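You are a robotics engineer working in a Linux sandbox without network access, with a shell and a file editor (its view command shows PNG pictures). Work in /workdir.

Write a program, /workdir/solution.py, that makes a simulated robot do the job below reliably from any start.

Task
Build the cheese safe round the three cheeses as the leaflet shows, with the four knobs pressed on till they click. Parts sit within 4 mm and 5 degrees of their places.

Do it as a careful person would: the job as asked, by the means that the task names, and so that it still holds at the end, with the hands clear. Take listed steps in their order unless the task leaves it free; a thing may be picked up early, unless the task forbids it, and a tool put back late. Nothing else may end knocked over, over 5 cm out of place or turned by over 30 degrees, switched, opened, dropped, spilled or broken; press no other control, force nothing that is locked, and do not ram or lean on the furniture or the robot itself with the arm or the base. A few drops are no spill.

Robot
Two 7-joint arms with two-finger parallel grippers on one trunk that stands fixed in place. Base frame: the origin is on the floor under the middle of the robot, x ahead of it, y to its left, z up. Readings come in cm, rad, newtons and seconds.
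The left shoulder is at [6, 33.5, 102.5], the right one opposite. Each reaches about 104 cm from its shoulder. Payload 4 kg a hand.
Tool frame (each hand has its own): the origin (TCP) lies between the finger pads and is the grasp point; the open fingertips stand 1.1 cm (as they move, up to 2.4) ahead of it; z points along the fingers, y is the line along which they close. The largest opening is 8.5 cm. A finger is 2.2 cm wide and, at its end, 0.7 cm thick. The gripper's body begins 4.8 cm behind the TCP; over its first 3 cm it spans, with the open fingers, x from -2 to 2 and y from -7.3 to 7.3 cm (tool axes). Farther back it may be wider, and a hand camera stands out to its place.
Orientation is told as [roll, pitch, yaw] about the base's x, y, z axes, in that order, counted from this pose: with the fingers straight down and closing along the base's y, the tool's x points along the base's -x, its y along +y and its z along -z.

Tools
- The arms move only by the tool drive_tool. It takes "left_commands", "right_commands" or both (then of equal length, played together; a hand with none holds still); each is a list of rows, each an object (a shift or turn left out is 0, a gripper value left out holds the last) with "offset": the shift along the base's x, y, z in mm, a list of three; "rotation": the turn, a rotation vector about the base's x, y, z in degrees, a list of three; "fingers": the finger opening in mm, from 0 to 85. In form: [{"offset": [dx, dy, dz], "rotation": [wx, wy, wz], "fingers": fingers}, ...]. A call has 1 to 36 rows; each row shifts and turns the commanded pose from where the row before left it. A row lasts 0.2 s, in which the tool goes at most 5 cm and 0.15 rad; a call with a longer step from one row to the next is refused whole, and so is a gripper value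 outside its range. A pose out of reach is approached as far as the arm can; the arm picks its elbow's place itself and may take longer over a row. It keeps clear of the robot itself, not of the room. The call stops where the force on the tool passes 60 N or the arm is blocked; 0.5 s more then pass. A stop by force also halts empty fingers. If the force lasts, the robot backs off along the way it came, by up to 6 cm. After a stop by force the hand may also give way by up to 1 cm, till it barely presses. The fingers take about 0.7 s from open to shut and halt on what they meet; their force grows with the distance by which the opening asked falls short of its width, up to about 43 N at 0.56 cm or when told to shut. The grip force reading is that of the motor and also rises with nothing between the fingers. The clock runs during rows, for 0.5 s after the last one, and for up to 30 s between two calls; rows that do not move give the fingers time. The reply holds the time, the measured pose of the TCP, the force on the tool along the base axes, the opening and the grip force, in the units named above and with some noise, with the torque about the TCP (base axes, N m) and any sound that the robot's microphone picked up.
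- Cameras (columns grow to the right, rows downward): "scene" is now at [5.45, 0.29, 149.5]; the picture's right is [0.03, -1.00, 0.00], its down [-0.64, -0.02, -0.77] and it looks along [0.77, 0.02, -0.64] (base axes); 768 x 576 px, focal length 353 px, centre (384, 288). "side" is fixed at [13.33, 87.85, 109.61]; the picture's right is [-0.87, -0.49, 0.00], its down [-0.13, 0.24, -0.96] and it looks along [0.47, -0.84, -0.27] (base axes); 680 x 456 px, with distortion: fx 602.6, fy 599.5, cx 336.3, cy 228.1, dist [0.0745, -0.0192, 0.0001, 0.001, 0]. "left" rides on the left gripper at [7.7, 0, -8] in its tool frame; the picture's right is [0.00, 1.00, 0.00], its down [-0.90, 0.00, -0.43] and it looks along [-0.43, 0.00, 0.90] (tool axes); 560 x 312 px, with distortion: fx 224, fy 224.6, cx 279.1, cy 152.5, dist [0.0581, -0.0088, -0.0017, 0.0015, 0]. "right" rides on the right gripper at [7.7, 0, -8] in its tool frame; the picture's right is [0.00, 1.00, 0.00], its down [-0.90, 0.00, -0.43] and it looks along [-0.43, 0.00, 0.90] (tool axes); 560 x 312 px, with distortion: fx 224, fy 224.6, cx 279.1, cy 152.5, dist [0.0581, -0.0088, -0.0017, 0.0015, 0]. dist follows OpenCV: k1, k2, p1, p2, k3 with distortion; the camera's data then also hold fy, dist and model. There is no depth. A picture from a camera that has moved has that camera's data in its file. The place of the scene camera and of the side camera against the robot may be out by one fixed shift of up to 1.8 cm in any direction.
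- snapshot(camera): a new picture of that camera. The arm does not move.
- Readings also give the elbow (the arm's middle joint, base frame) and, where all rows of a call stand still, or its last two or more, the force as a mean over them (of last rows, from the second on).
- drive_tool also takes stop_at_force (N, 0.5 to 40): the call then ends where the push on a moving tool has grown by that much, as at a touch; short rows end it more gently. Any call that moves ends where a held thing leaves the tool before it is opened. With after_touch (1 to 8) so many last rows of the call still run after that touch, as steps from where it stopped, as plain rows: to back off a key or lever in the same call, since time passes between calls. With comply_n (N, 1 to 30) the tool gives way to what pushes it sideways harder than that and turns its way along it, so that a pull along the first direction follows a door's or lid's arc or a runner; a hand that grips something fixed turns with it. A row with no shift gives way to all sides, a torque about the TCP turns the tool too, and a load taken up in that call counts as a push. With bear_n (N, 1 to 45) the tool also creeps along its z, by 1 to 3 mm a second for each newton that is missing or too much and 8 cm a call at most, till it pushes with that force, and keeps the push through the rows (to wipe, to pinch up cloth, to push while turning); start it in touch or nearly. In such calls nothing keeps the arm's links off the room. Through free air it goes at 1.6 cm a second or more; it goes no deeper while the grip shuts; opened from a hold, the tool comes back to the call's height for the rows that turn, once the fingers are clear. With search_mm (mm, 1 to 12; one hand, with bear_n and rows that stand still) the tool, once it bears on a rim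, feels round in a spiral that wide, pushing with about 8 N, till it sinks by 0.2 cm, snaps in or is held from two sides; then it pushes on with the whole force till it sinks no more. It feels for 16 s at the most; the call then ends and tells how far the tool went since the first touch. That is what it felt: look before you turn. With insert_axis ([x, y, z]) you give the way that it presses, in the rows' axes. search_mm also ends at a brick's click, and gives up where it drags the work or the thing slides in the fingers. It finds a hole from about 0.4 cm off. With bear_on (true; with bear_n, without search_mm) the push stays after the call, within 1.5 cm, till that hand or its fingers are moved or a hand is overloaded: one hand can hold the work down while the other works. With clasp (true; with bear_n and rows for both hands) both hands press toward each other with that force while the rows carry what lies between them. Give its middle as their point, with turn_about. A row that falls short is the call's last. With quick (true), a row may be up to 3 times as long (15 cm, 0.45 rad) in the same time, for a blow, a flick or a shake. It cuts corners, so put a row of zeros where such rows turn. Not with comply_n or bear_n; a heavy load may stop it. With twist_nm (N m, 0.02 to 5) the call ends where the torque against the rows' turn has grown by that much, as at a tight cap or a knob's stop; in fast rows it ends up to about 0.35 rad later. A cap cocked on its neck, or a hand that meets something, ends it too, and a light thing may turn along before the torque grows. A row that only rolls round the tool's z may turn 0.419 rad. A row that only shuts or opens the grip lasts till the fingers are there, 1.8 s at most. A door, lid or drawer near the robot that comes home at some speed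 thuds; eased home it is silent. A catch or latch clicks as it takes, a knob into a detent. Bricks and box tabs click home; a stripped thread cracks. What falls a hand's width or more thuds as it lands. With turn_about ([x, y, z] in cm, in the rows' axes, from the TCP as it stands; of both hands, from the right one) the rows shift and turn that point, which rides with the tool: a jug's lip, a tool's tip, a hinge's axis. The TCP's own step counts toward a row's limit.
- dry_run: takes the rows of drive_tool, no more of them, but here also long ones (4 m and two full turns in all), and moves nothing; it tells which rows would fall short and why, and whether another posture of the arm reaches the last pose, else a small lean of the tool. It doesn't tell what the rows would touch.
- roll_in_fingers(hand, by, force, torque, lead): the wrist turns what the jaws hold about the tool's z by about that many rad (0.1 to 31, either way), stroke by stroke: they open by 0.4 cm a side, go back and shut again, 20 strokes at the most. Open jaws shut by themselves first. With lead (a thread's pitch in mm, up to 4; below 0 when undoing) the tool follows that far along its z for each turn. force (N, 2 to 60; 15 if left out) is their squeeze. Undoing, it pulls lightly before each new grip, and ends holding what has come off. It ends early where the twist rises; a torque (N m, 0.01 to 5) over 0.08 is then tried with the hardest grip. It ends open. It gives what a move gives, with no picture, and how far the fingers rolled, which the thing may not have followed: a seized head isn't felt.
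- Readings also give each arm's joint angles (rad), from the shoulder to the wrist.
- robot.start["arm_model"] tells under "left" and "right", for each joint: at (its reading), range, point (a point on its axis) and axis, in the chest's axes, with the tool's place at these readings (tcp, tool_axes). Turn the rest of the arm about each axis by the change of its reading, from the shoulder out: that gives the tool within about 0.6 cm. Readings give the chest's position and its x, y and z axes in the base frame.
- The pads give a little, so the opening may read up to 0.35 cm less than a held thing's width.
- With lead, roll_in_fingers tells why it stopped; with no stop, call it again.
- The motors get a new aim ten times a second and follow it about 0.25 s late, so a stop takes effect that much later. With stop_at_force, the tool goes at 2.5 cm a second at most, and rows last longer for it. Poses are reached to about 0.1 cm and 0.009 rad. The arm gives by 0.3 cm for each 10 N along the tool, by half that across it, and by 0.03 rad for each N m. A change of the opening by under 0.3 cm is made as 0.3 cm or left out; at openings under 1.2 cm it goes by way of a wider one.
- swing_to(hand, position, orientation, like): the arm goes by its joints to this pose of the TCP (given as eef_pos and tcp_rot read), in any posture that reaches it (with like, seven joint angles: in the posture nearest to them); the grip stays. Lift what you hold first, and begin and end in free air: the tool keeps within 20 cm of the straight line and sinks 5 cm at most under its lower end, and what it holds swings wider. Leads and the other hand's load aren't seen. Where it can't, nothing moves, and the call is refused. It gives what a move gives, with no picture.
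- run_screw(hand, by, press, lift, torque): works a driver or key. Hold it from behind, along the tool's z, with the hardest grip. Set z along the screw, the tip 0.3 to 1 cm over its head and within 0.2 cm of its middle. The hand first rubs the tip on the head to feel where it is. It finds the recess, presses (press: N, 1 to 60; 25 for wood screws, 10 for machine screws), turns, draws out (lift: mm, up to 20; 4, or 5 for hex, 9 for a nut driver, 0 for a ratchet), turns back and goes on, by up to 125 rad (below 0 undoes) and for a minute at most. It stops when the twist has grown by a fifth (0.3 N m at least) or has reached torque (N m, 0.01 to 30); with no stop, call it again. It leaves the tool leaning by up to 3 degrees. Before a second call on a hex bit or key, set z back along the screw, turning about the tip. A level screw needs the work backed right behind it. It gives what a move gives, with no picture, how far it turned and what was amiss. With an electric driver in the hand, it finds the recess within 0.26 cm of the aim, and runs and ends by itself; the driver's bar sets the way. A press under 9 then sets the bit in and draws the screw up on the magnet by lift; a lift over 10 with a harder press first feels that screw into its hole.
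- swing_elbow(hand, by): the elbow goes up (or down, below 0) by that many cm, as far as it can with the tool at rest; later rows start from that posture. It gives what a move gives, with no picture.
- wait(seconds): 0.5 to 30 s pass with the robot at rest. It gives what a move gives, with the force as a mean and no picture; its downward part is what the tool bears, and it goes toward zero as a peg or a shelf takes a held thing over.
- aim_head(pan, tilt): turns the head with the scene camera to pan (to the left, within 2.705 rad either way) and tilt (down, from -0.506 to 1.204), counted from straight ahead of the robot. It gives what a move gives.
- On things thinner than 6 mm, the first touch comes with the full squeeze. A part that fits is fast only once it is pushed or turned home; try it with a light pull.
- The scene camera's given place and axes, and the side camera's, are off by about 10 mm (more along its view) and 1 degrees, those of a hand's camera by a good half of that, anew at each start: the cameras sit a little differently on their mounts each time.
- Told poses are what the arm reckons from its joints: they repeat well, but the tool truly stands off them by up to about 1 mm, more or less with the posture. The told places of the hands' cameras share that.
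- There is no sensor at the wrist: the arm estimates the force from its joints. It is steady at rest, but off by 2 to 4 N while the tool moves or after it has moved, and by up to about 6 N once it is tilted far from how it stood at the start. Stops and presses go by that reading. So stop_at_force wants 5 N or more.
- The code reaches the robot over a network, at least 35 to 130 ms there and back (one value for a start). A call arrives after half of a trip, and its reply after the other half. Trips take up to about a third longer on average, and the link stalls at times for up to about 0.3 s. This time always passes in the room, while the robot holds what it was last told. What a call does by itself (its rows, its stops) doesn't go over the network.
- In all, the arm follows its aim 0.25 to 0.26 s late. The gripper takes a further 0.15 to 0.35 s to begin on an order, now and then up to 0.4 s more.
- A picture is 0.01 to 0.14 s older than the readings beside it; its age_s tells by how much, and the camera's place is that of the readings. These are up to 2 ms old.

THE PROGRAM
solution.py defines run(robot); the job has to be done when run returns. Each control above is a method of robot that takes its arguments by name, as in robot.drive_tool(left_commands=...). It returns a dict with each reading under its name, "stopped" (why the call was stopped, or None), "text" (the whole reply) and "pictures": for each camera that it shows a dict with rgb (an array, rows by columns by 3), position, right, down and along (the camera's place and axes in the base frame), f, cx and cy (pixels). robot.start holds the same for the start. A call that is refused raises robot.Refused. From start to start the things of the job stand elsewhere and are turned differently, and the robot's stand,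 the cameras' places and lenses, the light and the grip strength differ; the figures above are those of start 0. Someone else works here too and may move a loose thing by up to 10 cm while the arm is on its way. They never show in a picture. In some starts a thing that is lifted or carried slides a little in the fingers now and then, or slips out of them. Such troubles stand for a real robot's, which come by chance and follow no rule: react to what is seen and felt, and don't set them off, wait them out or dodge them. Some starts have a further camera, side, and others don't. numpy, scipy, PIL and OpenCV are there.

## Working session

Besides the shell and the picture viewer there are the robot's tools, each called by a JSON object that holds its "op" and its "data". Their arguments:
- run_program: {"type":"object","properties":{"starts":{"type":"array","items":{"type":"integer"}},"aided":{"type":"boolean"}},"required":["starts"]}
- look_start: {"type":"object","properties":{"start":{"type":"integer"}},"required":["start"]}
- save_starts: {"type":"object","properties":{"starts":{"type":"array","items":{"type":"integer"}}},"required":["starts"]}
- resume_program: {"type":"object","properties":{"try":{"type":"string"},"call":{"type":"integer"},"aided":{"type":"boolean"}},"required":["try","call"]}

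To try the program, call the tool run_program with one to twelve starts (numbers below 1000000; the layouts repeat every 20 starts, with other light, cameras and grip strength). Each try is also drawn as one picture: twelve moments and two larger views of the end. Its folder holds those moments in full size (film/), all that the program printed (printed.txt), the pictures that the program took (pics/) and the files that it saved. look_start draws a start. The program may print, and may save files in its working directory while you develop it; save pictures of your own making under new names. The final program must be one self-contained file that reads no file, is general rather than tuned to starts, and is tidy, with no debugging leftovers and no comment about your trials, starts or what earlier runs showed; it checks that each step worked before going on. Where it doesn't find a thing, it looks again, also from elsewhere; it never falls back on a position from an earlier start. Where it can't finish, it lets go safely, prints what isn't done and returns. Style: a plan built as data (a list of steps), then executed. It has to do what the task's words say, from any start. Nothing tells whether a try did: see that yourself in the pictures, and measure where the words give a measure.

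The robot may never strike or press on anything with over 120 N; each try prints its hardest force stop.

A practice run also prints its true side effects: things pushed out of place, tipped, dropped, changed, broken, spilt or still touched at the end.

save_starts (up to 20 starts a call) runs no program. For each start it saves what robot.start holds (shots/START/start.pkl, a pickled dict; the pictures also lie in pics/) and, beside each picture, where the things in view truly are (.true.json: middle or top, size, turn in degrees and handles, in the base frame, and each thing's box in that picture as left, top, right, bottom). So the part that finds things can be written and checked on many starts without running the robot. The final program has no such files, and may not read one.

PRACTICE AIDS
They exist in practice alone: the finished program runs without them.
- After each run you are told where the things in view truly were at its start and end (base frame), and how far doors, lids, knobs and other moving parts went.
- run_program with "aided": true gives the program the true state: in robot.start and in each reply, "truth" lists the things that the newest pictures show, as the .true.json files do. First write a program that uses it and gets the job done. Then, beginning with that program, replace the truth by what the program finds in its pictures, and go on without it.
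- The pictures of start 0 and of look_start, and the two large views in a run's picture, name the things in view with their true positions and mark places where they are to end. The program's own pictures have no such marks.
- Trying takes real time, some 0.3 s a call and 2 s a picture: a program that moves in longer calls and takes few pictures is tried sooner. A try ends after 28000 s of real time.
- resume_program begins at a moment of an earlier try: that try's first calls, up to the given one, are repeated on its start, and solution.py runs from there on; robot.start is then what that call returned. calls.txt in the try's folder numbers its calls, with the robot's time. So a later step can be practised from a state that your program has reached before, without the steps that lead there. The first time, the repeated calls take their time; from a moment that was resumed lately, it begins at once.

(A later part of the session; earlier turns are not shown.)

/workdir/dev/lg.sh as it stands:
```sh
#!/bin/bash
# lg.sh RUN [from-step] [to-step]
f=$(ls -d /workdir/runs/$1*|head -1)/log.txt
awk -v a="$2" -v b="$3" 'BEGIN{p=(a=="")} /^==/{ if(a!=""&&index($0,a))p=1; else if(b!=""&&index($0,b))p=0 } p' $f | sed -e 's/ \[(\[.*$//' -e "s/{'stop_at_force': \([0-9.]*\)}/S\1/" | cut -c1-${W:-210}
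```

```bash
cd /workdir; python3 dev/sum.py 037 190
```

```text
## 037_start12 ['elbows 36.8 38.71 calls 858 real 800'] swings 2 snaps 4
   roof |  p76 held [-0.03 -0.00 0.04 | -0.3 -0.0 -0.3] 0.33 0.33
   roof |  PUTDOWN (54.76 34.44 74.47 y-4.3 t0.0)
   roof |  TROUBLE Trouble('the roof would not go in')
   roof |  p78 near roof [0.06 0.01 0.05 | 0.0 0.0 -5.3] 0.61 (54.83 34.44 74.52 y-9.5 t0.0)
   roof |  #561 t741 l [54.84, 34.38, 93.16] F [-0.1, -0.5, -1.0] w 0.0 32.4 stopped in row 5 (left hand): the held thing left the tool; the commanded pose is now the measured one {'stopped in row 5 (
   roof |  TROUBLE Trouble('the left hand lost its part')
   roof |  SLIP roof tool (54.84 34.37 93.16 y-99.7 t0.2) picked (54.82 34.43 74.52 y-9.6 t0.0)
   roof |  TRUTH [([54.6, 34.5, 76.5], -100.0, 0)]
   front left knob |  p104 inspect [0.06 -0.52 -0.04 | 0.0 0.0 0.0] 0.58
   front right knob |  p110 inspect [-0.08 -0.53 0.06 | 0.0 0.0 -0.0] 0.76
   cheeses 0.01,0.02,-0.0(3) -0.02,-0.00,0.2(1) -0.10,0.03,0.2(1)
## 037_start16 ['elbows 40.8 40.51 calls 862 real 801'] swings 0 snaps 4
   bring the floor within reach |  pulled 7.0 (55.49 1.57 74.00 y-3.1 t0.0)
   find the posts, panels, door and knobs |  p18 recognise door []
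   front right post |  p37 held [-0.08 -0.00 0.38 | 0.0 1.3 -0.0] 0.84 0.88
   front right post |  p38 held [-0.11 -0.01 0.41 | 0.0 1.4 0.0] 0.88 0.89 2VIEWS
   door |  #603 t810 r [73.61, -30.2, 91.26] F [-0.7, 1.0, 0.6] w 0.0 19.9 stopped in row 4 (right hand): the held thing left the tool; the commanded pose is now the measured one {'stopped in row 4 (r
   door |  TROUBLE Trouble('the right hand lost its part')
   door |  SLIP door tool (73.61 -30.20 91.26 y-89.4 t0.2) picked (72.83 -30.12 74.56 y0.9 t3.5)
   door |  TRUTH [([73.6, -30.2, 81.1], -89.0, 6)]
   door |  p84 near door [0.65 -0.02 -0.16 | 0.0 0.0 -0.1] 0.84 (73.44 -30.29 74.41 y0.7 t3.7)
   back left knob |  p89 near knob [1.03 -0.01 -0.00 | 0.0 0.0 0.0] 0.68 (49.39 -22.79 74.38 y-0.0 t0.0)
   back right knob |  p95 near knob [1.04 0.01 0.05 | 0.0 0.0 0.0] 0.76 (49.45 -28.00 74.41 y-0.0 t0.0)
   front left knob |  p101 near knob [1.04 0.10 0.10 | 0.0 0.0 0.0] 0.75 (49.56 -33.12 74.48 y-0.0 t0.0)
   front right knob |  p107 near knob [0.95 0.08 -0.02 | 0.0 0.0 0.0] 0.76 (49.58 -38.38 74.37 y-0.0 t0.0)
   cheeses 0.00,-0.02,0.0(5) 0.05,0.01,0.1(3) -0.15,-0.04,0.5(2)
## 037_start19 ['elbows 40.99 43.8 calls 818 real 790'] swings 0 snaps 4
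   bring the floor within reach |  pulled 5.0 (67.91 -4.22 74.00 y1.4 t0.0)
   bring the floor within reach |  pulled 8.0 (58.99 -4.40 74.00 y1.6 t0.0)
   back panel |  p69 held [-0.02 -0.00 0.34 | -0.0 0.1 -0.1] 0.77 0.84
   cheeses -0.03,0.05,0.0(5) 0.01,-0.12,-0.0(1) -0.11,-0.03,-0.3(3)
## 037_start22 ['elbows 40.41 42.71 calls 800 real 818'] swings 1 snaps 4
   bring the floor within reach |  pulled 9.5 (52.84 4.98 74.00 y1.7 t0.0)
   back right post |  p29 inspect [0.43 -0.08 -0.02 | 0.0 0.0 11.0] 0.57
   front left post |  p33 held [-0.17 0.01 0.59 | -0.0 0.8 0.0] 0.68 0.85
   front left post |  p34 held [-0.13 0.01 0.56 | -0.0 0.8 0.1] 0.64 0.85 2VIEWS
   left panel |  p66 inspect [-0.01 0.48 0.05 | 0.0 0.0 -0.3] 0.82
   back left knob |  p91 inspect [-0.06 -0.08 -0.09 | 0.0 0.0 0.0] 0.53
   cheeses -0.01,0.15,-0.0(5) 0.04,-0.03,-0.1(2) -0.06,-0.02,0.2(2)
## 037_start25 ['elbows 42.52 45.9 calls 864 real 821'] swings 4 snaps 4
   front right knob |  p99 twoview [-0.00 -0.01 0.03 | 0.0 0.0 0.0] 0.49 (35.27 -34.98 74.48 y-0.0 t0.0) last 0.13
   front right knob |  TROUBLE Trouble('the knob is not between the fingers')
   front right knob |  p100 near knob NONE 0.00 0.00 0.00 0.00 0.00
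   front right knob |  TROUBLE Trouble('the fingers met something on their way to the knob')
   cheeses 0.12,-0.03,0.0(9) 0.03,-0.12,-0.3(1) -0.13,-0.02,-0.0(3)
## 037_start4 ['elbows 40.73 43.0 calls 848 real 837'] swings 1 snaps 4
   bring the floor within reach |  pulled 9.5 (60.24 -6.99 74.00 y1.9 t0.0)
   find the posts, panels, door and knobs |  p18 recognise door []
   front left post |  p32 held [-0.03 0.03 0.39 | 0.1 -0.0 -0.0] 0.68 0.84
   front left post |  p33 held [-0.09 0.02 0.46 | 0.1 0.3 -0.2] 0.60 0.76 2VIEWS
   camembert |  #334 t467 l [58.06, 35.38, 77.67] F [-0.4, -0.2, -0.8] w 5.2 1.0 stopped in row 1 (left hand): the held thing left the tool; the commanded pose is now the measured one {'stopped in row 1 (l
   left panel |  p65 inspect [0.00 0.50 0.07 | 0.0 0.0 0.3] 0.71
   back left knob |  p86 near knob [1.43 -0.16 -0.12 | 0.0 0.0 0.0] 0.72 (54.24 -26.84 74.26 y-0.0 t0.0)
   back right knob |  p92 near knob [1.57 -0.14 0.09 | 0.0 0.0 0.0] 0.80 (53.74 -31.97 74.45 y-0.0 t0.0)
   front left knob |  p98 near knob [1.51 -0.09 0.10 | 0.0 0.0 0.0] 0.77 (53.16 -37.15 74.50 y-0.0 t0.0)
   front right knob |  p104 near knob [1.47 -0.15 0.01 | 0.0 0.0 0.0] 0.79 (52.59 -42.36 74.39 y-0.0 t0.0)
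   cheeses -0.01,0.08,0.0(9) 0.06,-0.08,0.2(1) -0.06,0.00,0.8(2)
## 037_start6 ['elbows 37.88 52.3 calls 950 real 876'] swings 4 snaps 3
   find the posts, panels, door and knobs |  p16 recognise door []
   back left knob |  #620 t863 r [38.2, -39.75, 93.86] F [2.5, -1.1, 1.2] w 0.0 20.8 stopped in row 5 (right hand): the held thing left the tool; the commanded pose is now the measured one {'stopped in row 5 (r
   back left knob |  TROUBLE Trouble('the right hand lost its part')
   back left knob |  SLIP back left knob tool (38.19 -39.76 93.84 y89.8 t0.2) picked (38.24 -39.80 74.55 y-0.0 t0.0)
   back left knob |  TRUTH [([42.9, -43.7, 75.4], -134.0, 90), ([39.9, -44.7, 75.4], -72.0, 0), ([41.5, -49.6, 75.4], -72.0, 0)]
   back left knob |  p91 SURVEY [('upright', '(43.04 -54.57 74.46 y-0.0 t0.0)')] [([42.9, -43.7, 75.4], -134.0, 90), ([39.9, -44.7, 75.4], -72.0, 0), ([41.5, -49.6, 75.4], -72.0, 0)]
   back left knob |  p94 SURVEY [('upright', '(41.45 -49.62 74.45 y-0.0 t0.0)')] [([42.9, -43.7, 75.4], -134.0, 90), ([39.9, -44.7, 75.4], -72.0, 0), ([41.5, -49.6, 75.4], -72.0, 0)]
   back left knob |  p97 SURVEY [('upright', '(39.85 -44.69 74.49 y-0.0 t0.0)')] [([42.9, -43.7, 75.4], -134.0, 90), ([39.9, -44.7, 75.4], -72.0, 0), ([41.5, -49.6, 75.4], -72.0, 0)]
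   back left knob |  p100 SURVEY [('lying', '(43.02 -43.85 74.44 y-42.8 t0.0)')] [([42.9, -43.7, 75.4], -134.0, 90), ([39.9, -44.7, 75.4], -72.0, 0), ([41.5, -49.6, 75.4], -72.0, 0)]
   front right knob |  TROUBLE Trouble('the fingers met something on their way to the knob')
   front right knob |  TROUBLE Trouble('the fingers met something on their way to the knob')
   front right knob |  TROUBLE Trouble('the fingers met something on their way to the knob')
   front right knob |  TROUBLE Trouble('the fingers met something on their way to the knob')
   front right knob |  TROUBLE Trouble('the fingers met something on their way to the knob')
   front right knob |  TROUBLE Trouble('the fingers met something on their way to the knob')
   cheeses 0.01,-0.03,0.0(5) 0.06,-0.11,0.4(3) -0.03,0.00,-0.0(3)
## 037_start7 ['elbows 35.99 46.92 calls 891 real 822'] swings 3 snaps 3
   back panel |  p65 held [-0.07 0.01 0.67 | 0.0 0.2 -0.0] 0.67 0.84
   back right knob |  p89 near knob NONE 0.00 0.00 0.00 0.00 0.00
   back right knob |  TROUBLE Trouble('the fingers met something on their way to the knob')
   back right knob |  TROUBLE Trouble('the fingers met something on their way to the knob')
   front right knob |  TROUBLE Trouble('the fingers met something on their way to the knob')
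   front right knob |  TROUBLE Trouble('the fingers met something on their way to the knob')
   front right knob |  TROUBLE Trouble('the fingers met something on their way to the knob')
   front right knob |  TROUBLE Trouble('the fingers met something on their way to the knob')
   front right knob |  TROUBLE Trouble('the fingers met something on their way to the knob')
   front right knob |  TROUBLE Trouble('the fingers met something on their way to the knob')
   cheeses -0.04,0.05,-0.0(8) 0.04,-0.13,-0.4(1) 0.00,-0.07,0.3(3)
```

```bash
cd /workdir; W=170 bash dev/lg.sh 037_start7 "back right knob" | grep -v " safe \| inspect " | head -90;  W=170 bash dev/lg.sh 037_start6 "front right knob" | head -40; W=170 bash dev/lg.sh 037_start25 "front right knob" | head -40
```

```text
== press on the back right knob  (call 665, 637 s real)
  choose (42.34 -33.40 74.42 y-0.0 t0.0) pick h-90 lean 0 pitch 0 -> h-105 cost 0.0
    #670 t882 r {'hand': 'right', 'by': 1.614613162406556} [42.41, -33.39, 83.22] F [-0.3, -0.6, 0.2] w 3.87 0.0  
  p89 near knob NONE 0.00 0.00 0.00 0.00 0.00
  p90 hints [[49.0, -47.0], [45.0, -38.0], [84.0, 2.0]]
  p91 recognise knob ['49,-48:0.87', '46,-33:0.77', '45,-38:0.84']
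  p92 recognise knob ['49,-48:0.87', '45,-38:0.84', '46,-33:0.68']
  stock ['knob(48.54 -47.79 75.52 y-0.0', 'knob(44.62 -38.10 75.50 y-0.0', 'knob(45.67 -32.87 75.48 y-0.0']
  choose (45.67 -32.87 74.38 y-0.0 t0.0) pick h-90 lean 0 pitch 0 -> h-105 cost 0.0
    #689 t906 r {'hand': 'right', 'by': 1.7299009432690013} [45.7, -32.83, 83.17] F [0.0, -0.4, 0.2] w 3.87 0.1  
  p93 near knob [0.11 -0.05 0.11 | 0.0 0.0 0.0] 0.79 (45.78 -32.92 74.48 y-0.0 t0.0)
    #693 t910 r S12 [45.9, -32.98, 77.91] F [-1.6, -0.2, 2.9] w 3.87 0.1 stopped in row 6 (right hand): the force on the tool changed by as much as was asked; the command
  TROUBLE Trouble('the fingers met something on their way to the knob')
== press on the back right knob  (call 698, 663 s real)
  choose (45.78 -32.92 74.48 y-0.0 t0.0) pick h-0 lean 0 pitch 0 -> h-15 cost 0.0
  p94 near knob [-0.13 0.08 -0.18 | 0.0 0.0 0.0] 0.74 (45.66 -32.84 74.30 y-0.0 t0.0)
    #706 t928 r S12 [45.63, -32.88, 77.93] F [-2.2, -1.6, 2.9] w 3.81 0.1 stopped in row 6 (right hand): the force on the tool changed by as much as was asked; the comman
  TROUBLE Trouble('the fingers met something on their way to the knob')
== press on the back right knob  (call 711, 674 s real)
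  choose (44.62 -38.10 74.40 y-0.0 t0.0) pick h-90 lean 0 pitch 0 -> h-105 cost 0.0
  p95 near knob [0.08 -0.04 0.12 | 0.0 0.0 0.0] 0.85 (44.70 -38.13 74.52 y-0.0 t0.0)
    #719 t945 r S12 [44.7, -38.15, 77.21] F [-0.7, -0.3, 1.3] w 3.87 0.1  
  p96 twoview [-0.00 -0.01 -0.03 | 0.0 0.0 0.0] 0.92 (44.70 -38.14 74.50 y-0.0 t0.0) last 0.93
    squeeze #725 0.000 -> w 2.03 F 38.9 [44.71, -38.16, 77.24]
  p97 held [-0.04 -0.06 0.03 | 0.0 0.0 0.0] 0.86 0.86
    #736 t965 r S8 [64.07, -14.49, 91.12] F [-0.3, -1.1, 0.0] w 2.03 38.9  
    #737 t966 r S8 [64.08, -14.48, 90.78] F [0.3, -0.6, 3.0] w 2.03 39.5  
    #753 t985 r  [64.14, -14.48, 92.23] F [0.0, -1.4, 16.6] w 0.0 28.4  {'heard': 'snap'}
== press on the front left knob  (call 761, 720 s real)
  choose (48.54 -47.79 74.42 y-0.0 t0.0) pick h90 lean 0 pitch 0 -> h75 cost 0.0
  p100 near knob [0.05 0.05 0.01 | 0.0 0.0 0.0] 0.90 (48.59 -47.74 74.43 y-0.0 t0.0)
    #769 t1004 r S12 [48.52, -47.7, 77.15] F [-0.6, -0.1, 0.8] w 3.87 0.0  
  p101 twoview [-0.00 0.03 0.05 | 0.0 0.0 0.0] 0.85 (48.58 -47.71 74.48 y-0.0 t0.0) last 0.84
    squeeze #775 0.000 -> w 2.03 F 38.7 [48.54, -47.71, 77.2]
  p102 held [0.04 0.01 -0.05 | -0.0 0.0 -0.0] 0.74 0.74
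    #785 t1025 r S8 [53.04, 4.69, 91.05] F [-1.8, -0.2, -0.1] w 2.03 38.7  
    #786 t1026 r S8 [53.11, 4.64, 90.74] F [-1.4, -1.0, 4.1] w 2.03 38.8  
    #802 t1045 r  [53.09, 4.75, 92.23] F [-3.3, 1.0, 17.1] w 0.0 29.0  {'heard': 'snap'}
== press on the front right knob  (call 810, 766 s real)
  choose (45.66 -32.84 74.30 y-0.0 t0.0) pick h45 lean 0 pitch 0 -> h30 cost 6.0
  p105 near knob [0.05 -0.08 0.03 | 0.0 0.0 0.0] 0.75 (45.71 -32.92 74.33 y-0.0 t0.0)
    #818 t1064 r S12 [45.81, -33.01, 77.9] F [-2.3, 0.4, 3.1] w 3.87 0.1 stopped in row 6 (right hand): the force on the tool changed by as much as was asked; the command
  TROUBLE Trouble('the fingers met something on their way to the knob')
== press on the front right knob  (call 823, 774 s real)
  choose (45.71 -32.92 74.33 y-0.0 t0.0) pick h135 lean 0 pitch 0 -> h60 cost 6.2
  p106 near knob [0.13 0.05 0.12 | 0.0 0.0 0.0] 0.67 (45.84 -32.87 74.44 y-0.0 t0.0)
    #831 t1080 r S12 [45.89, -32.78, 77.91] F [-2.2, -1.0, 3.1] w 3.84 0.0 stopped in row 6 (right hand): the force on the tool changed by as much as was asked; the comma
  TROUBLE Trouble('the fingers met something on their way to the knob')
== press on the front right knob  (call 836, 783 s real)
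  choose (45.84 -32.87 74.44 y-0.0 t0.0) pick h45 lean 0 pitch 0 -> h30 cost 12.0
  p107 near knob [-0.20 -0.08 -0.14 | 0.0 0.0 0.0] 0.75 (45.64 -32.95 74.30 y-0.0 t0.0)
    #844 t1097 r S12 [45.68, -32.97, 77.92] F [-1.5, -0.1, 3.6] w 3.81 0.0 stopped in row 6 (right hand): the force on the tool changed by as much as was asked; the comma
  TROUBLE Trouble('the fingers met something on their way to the knob')
== press on the front right knob  (call 849, 792 s real)
  choose (45.64 -32.95 74.30 y-0.0 t0.0) pick h135 lean 0 pitch 0 -> h60 cost 12.2
  p108 near knob [0.17 0.04 0.13 | 0.0 0.0 0.0] 0.70 (45.82 -32.91 74.43 y-0.0 t0.0)
    #857 t1114 r S12 [45.83, -32.9, 77.95] F [-2.5, -0.7, 2.2] w 3.84 0.0 stopped in row 6 (right hand): the force on the tool changed by as much as was asked; the comman
  TROUBLE Trouble('the fingers met something on their way to the knob')
== press on the front right knob  (call 862, 802 s real)
  choose (45.82 -32.91 74.43 y-0.0 t0.0) pick h45 lean 0 pitch 0 -> h30 cost 18.0
  p109 near knob [-0.15 -0.05 -0.13 | 0.0 0.0 0.0] 0.75 (45.66 -32.96 74.29 y-0.0 t0.0)
    #870 t1131 r S12 [45.86, -33.09, 77.87] F [-1.0, 1.3, 0.2] w 3.92 0.0 stopped in row 6 (right hand): the force on the tool changed by as much as was asked; the comman
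  TROUBLE Trouble('the fingers met something on their way to the knob')
== press on the front right knob  (call 875, 810 s real)
  choose (45.66 -32.96 74.29 y-0.0 t0.0) pick h135 lean 0 pitch 0 -> h60 cost 18.2
  p110 near knob [0.15 0.04 0.14 | 0.0 0.0 0.0] 0.71 (45.81 -32.92 74.43 y-0.0 t0.0)
    #883 t1149 r S12 [46.06, -32.67, 77.88] F [-1.6, -1.3, 2.0] w 3.87 0.0 stopped in row 6 (right hand): the force on the tool changed by as much as was asked; the comma
  TROUBLE Trouble('the fingers met something on their way to the knob')
elbows 35.99 46.92 calls 891 real 822
== press on the front right knob  (call 869, 831 s real)
  choose (43.02 -43.85 74.44 y-42.8 t0.0) pick h-43 lean 30 pitch 0 -> h-73 cost 20.4
  p116 near knob [-0.04 -0.00 -0.03 | 0.0 0.0 -0.9] 0.72 (42.99 -43.83 74.42 y-43.7 t0.0)
    #877 t1185 r S12 [43.65, -44.36, 78.19] F [1.6, -0.4, 3.1] w 3.89 0.0 stopped in row 6 (right hand): the force on the tool changed by as much as was asked; the comman
  TROUBLE Trouble('the fingers met something on their way to the knob')
== press on the front right knob  (call 882, 840 s real)
  choose (42.99 -43.83 74.42 y-43.7 t0.0) pick h46 lean 0 pitch 0 -> h-104 cost 30.4
  p117 near knob [-0.09 -0.08 -0.10 | 0.0 0.0 0.2] 0.62 (42.87 -43.83 74.32 y-43.4 t0.0)
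    #891 t1204 r S12 [42.91, -43.89, 77.93] F [1.4, 2.5, 1.3] w 3.85 0.0 stopped in row 6 (right hand): the force on the tool changed by as much as was asked; the command
  TROUBLE Trouble('the fingers met something on their way to the knob')
== press on the front right knob  (call 896, 849 s real)
  choose (42.87 -43.83 74.32 y-43.4 t0.0) pick h-43 lean 30 pitch 0 -> h-73 cost 57.5
  p118 near knob [0.10 0.09 0.09 | 0.0 0.0 -0.1] 0.74 (43.00 -43.83 74.41 y-43.6 t0.0)
    #904 t1221 r S12 [43.62, -44.36, 78.19] F [0.1, -0.1, 1.3] w 3.89 0.0 stopped in row 6 (right hand): the force on the tool changed by as much as was asked; the comman
  TROUBLE Trouble('the fingers met something on their way to the knob')
== press on the front right knob  (call 909, 856 s real)
  choose (43.00 -43.83 74.41 y-43.6 t0.0) pick h46 lean 0 pitch 0 -> h-104 cost 66.4
  p119 near knob [-0.10 -0.08 -0.08 | 0.0 0.0 0.5] 0.66 (42.88 -43.82 74.33 y-43.1 t0.0)
    #917 t1239 r S12 [42.87, -43.9, 77.94] F [-0.4, 0.9, -0.9] w 3.82 0.1 stopped in row 6 (right hand): the force on the tool changed by as much as was asked; the comman
  TROUBLE Trouble('the fingers met something on their way to the knob')
== press on the front right knob  (call 922, 862 s real)
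  choose (42.88 -43.82 74.33 y-43.1 t0.0) pick h-43 lean 30 pitch 0 -> h-73 cost 92.7
  p120 near knob [0.11 0.05 0.08 | 0.0 0.0 -0.3] 0.75 (42.99 -43.86 74.41 y-43.3 t0.0)
    #930 t1256 r S12 [43.64, -44.43, 78.16] F [0.7, -0.4, 1.0] w 3.89 0.1 stopped in row 6 (right hand): the force on the tool changed by as much as was asked; the comman
  TROUBLE Trouble('the fingers met something on their way to the knob')
== press on the front right knob  (call 935, 868 s real)
  choose (42.99 -43.86 74.41 y-43.3 t0.0) pick h47 lean 0 pitch 0 -> h-103 cost 102.4
  p121 near knob [-0.09 -0.05 -0.05 | 0.0 0.0 0.7] 0.67 (42.89 -43.84 74.36 y-42.6 t0.0)
    #943 t1275 r S12 [42.94, -43.89, 77.92] F [0.5, -0.2, 2.6] w 3.89 0.0 stopped in row 6 (right hand): the force on the tool changed by as much as was asked; the comman
  TROUBLE Trouble('the fingers met something on their way to the knob')
elbows 37.88 52.3 calls 950 real 876
== press on the front right knob  (call 769, 751 s real)
  choose (34.73 -35.08 74.35 y-0.0 t0.0) pick h-135 lean 5 pitch 0 -> h41 cost 1.4
  p98 near knob [0.54 0.10 0.09 | 0.0 0.0 0.0] 0.83 (35.27 -34.98 74.44 y-0.0 t0.0)
    #777 t1009 r S12 [35.47, -34.84, 77.17] F [-0.4, -0.2, 0.6] w 3.84 0.0  
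  p99 twoview [-0.00 -0.01 0.03 | 0.0 0.0 0.0] 0.49 (35.27 -34.98 74.48 y-0.0 t0.0) last 0.13
  TROUBLE Trouble('the knob is not between the fingers')
== press on the front right knob  (call 784, 760 s real)
  choose (35.27 -34.98 74.44 y-0.0 t0.0) pick h-135 lean 5 pitch 0 -> h41 cost 1.4
  p100 near knob NONE 0.00 0.00 0.00 0.00 0.00
  p101 hints [[69.0, 7.0], [67.0, -12.0], [49.0, 9.0], [37.0, -28.0], [69.0, 7.0]]
  p102 recognise knob ['37,-27:0.71']
  p103 recognise knob ['37,-27:0.87']
  stock ['knob(36.78 -27.10 75.50 y-0.0']
  choose (36.78 -27.10 74.40 y-0.0 t0.0) pick h-90 lean 0 pitch 0 -> h-94 cost 0.5
  p104 near knob [0.02 0.03 0.04 | 0.0 0.0 0.0] 0.81 (36.80 -27.07 74.44 y-0.0 t0.0)
    #808 t1046 r S12 [37.22, -27.09, 77.88] F [-1.5, 0.6, 2.7] w 3.92 0.0 stopped in row 6 (right hand): the force on the tool changed by as much as was asked; the comman
  TROUBLE Trouble('the fingers met something on their way to the knob')
== press on the front right knob  (call 813, 780 s real)
  choose (36.80 -27.07 74.44 y-0.0 t0.0) pick h-0 lean 0 pitch 0 -> h56 cost 0.6
  p105 near knob [-0.15 -0.05 -0.20 | 0.0 0.0 0.0] 0.69 (36.66 -27.12 74.23 y-0.0 t0.0)
    #821 t1062 r S12 [36.72, -27.11, 77.03] F [-0.9, 0.8, 0.1] w 3.88 0.0  
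  p106 twoview [0.01 -0.02 0.01 | 0.0 0.0 0.0] 0.67 (36.66 -27.14 74.24 y-0.0 t0.0) last 0.64
    squeeze #828 0.000 -> w 2.08 F 39.6 [36.71, -27.11, 77.02]
  p107 held [-0.06 -0.02 -0.04 | 0.0 0.0 0.0] 0.54 0.57
  p107 safe True (48.52 -1.00 74.00 y-4.4 t0.0) 0.87 0.87 0.87 0.87 0.87
    settle 5 [-0.06 -0.02  0.04] J [ 0.5  0.4 -0.2  1.8  0.1  1.   0.2]
    #842 t1084 r S8 [40.22, -8.14, 90.98] F [-0.4, 0.5, -1.5] w 2.08 39.9  
    #843 t1085 r S8 [40.19, -8.15, 90.6] F [-0.4, 0.4, -0.7] w 2.08 39.8  
  p108 safe True (48.51 -1.00 74.00 y-4.4 t0.0) 0.94 0.94 0.94 0.94 0.93
  p108 inspect [-0.15 -0.02 0.01 | 0.0 0.0 -0.0] 0.81
    #856 t1100 r  [40.23, -8.13, 92.26] F [-1.6, -0.4, 12.1] w 0.0 30.1  {'heard': 'snap'}
  p109 safe True (48.50 -0.99 74.00 y-4.3 t0.0) 0.93 0.93 0.93 0.93 0.93
  p109 inspect [-0.10 -0.03 0.01 | 0.0 0.0 0.0] 0.74
== take the hands clear  (call 863, 820 s real)
elbows 42.52 45.9 calls 864 real 821
```

```bash
cd /workdir; wc -l dev/src/*.py; ls runs | tail -20
```

```text
   87 dev/src/a_geometry.py
  141 dev/src/b_shapes.py
  210 dev/src/c_parts.py
  302 dev/src/d_vision.py
  233 dev/src/e_arm.py
  651 dev/src/f_job.py
   85 dev/src/g_plan.py
 1709 total
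030_start16
030_start18
030_start6
030_start7
030_start8
030_start9
031_start14
032_start14
033_start14
034_start14
035_start14
036_start14
037_start12
037_start16
037_start19
037_start22
037_start25
037_start4
037_start6
037_start7
```

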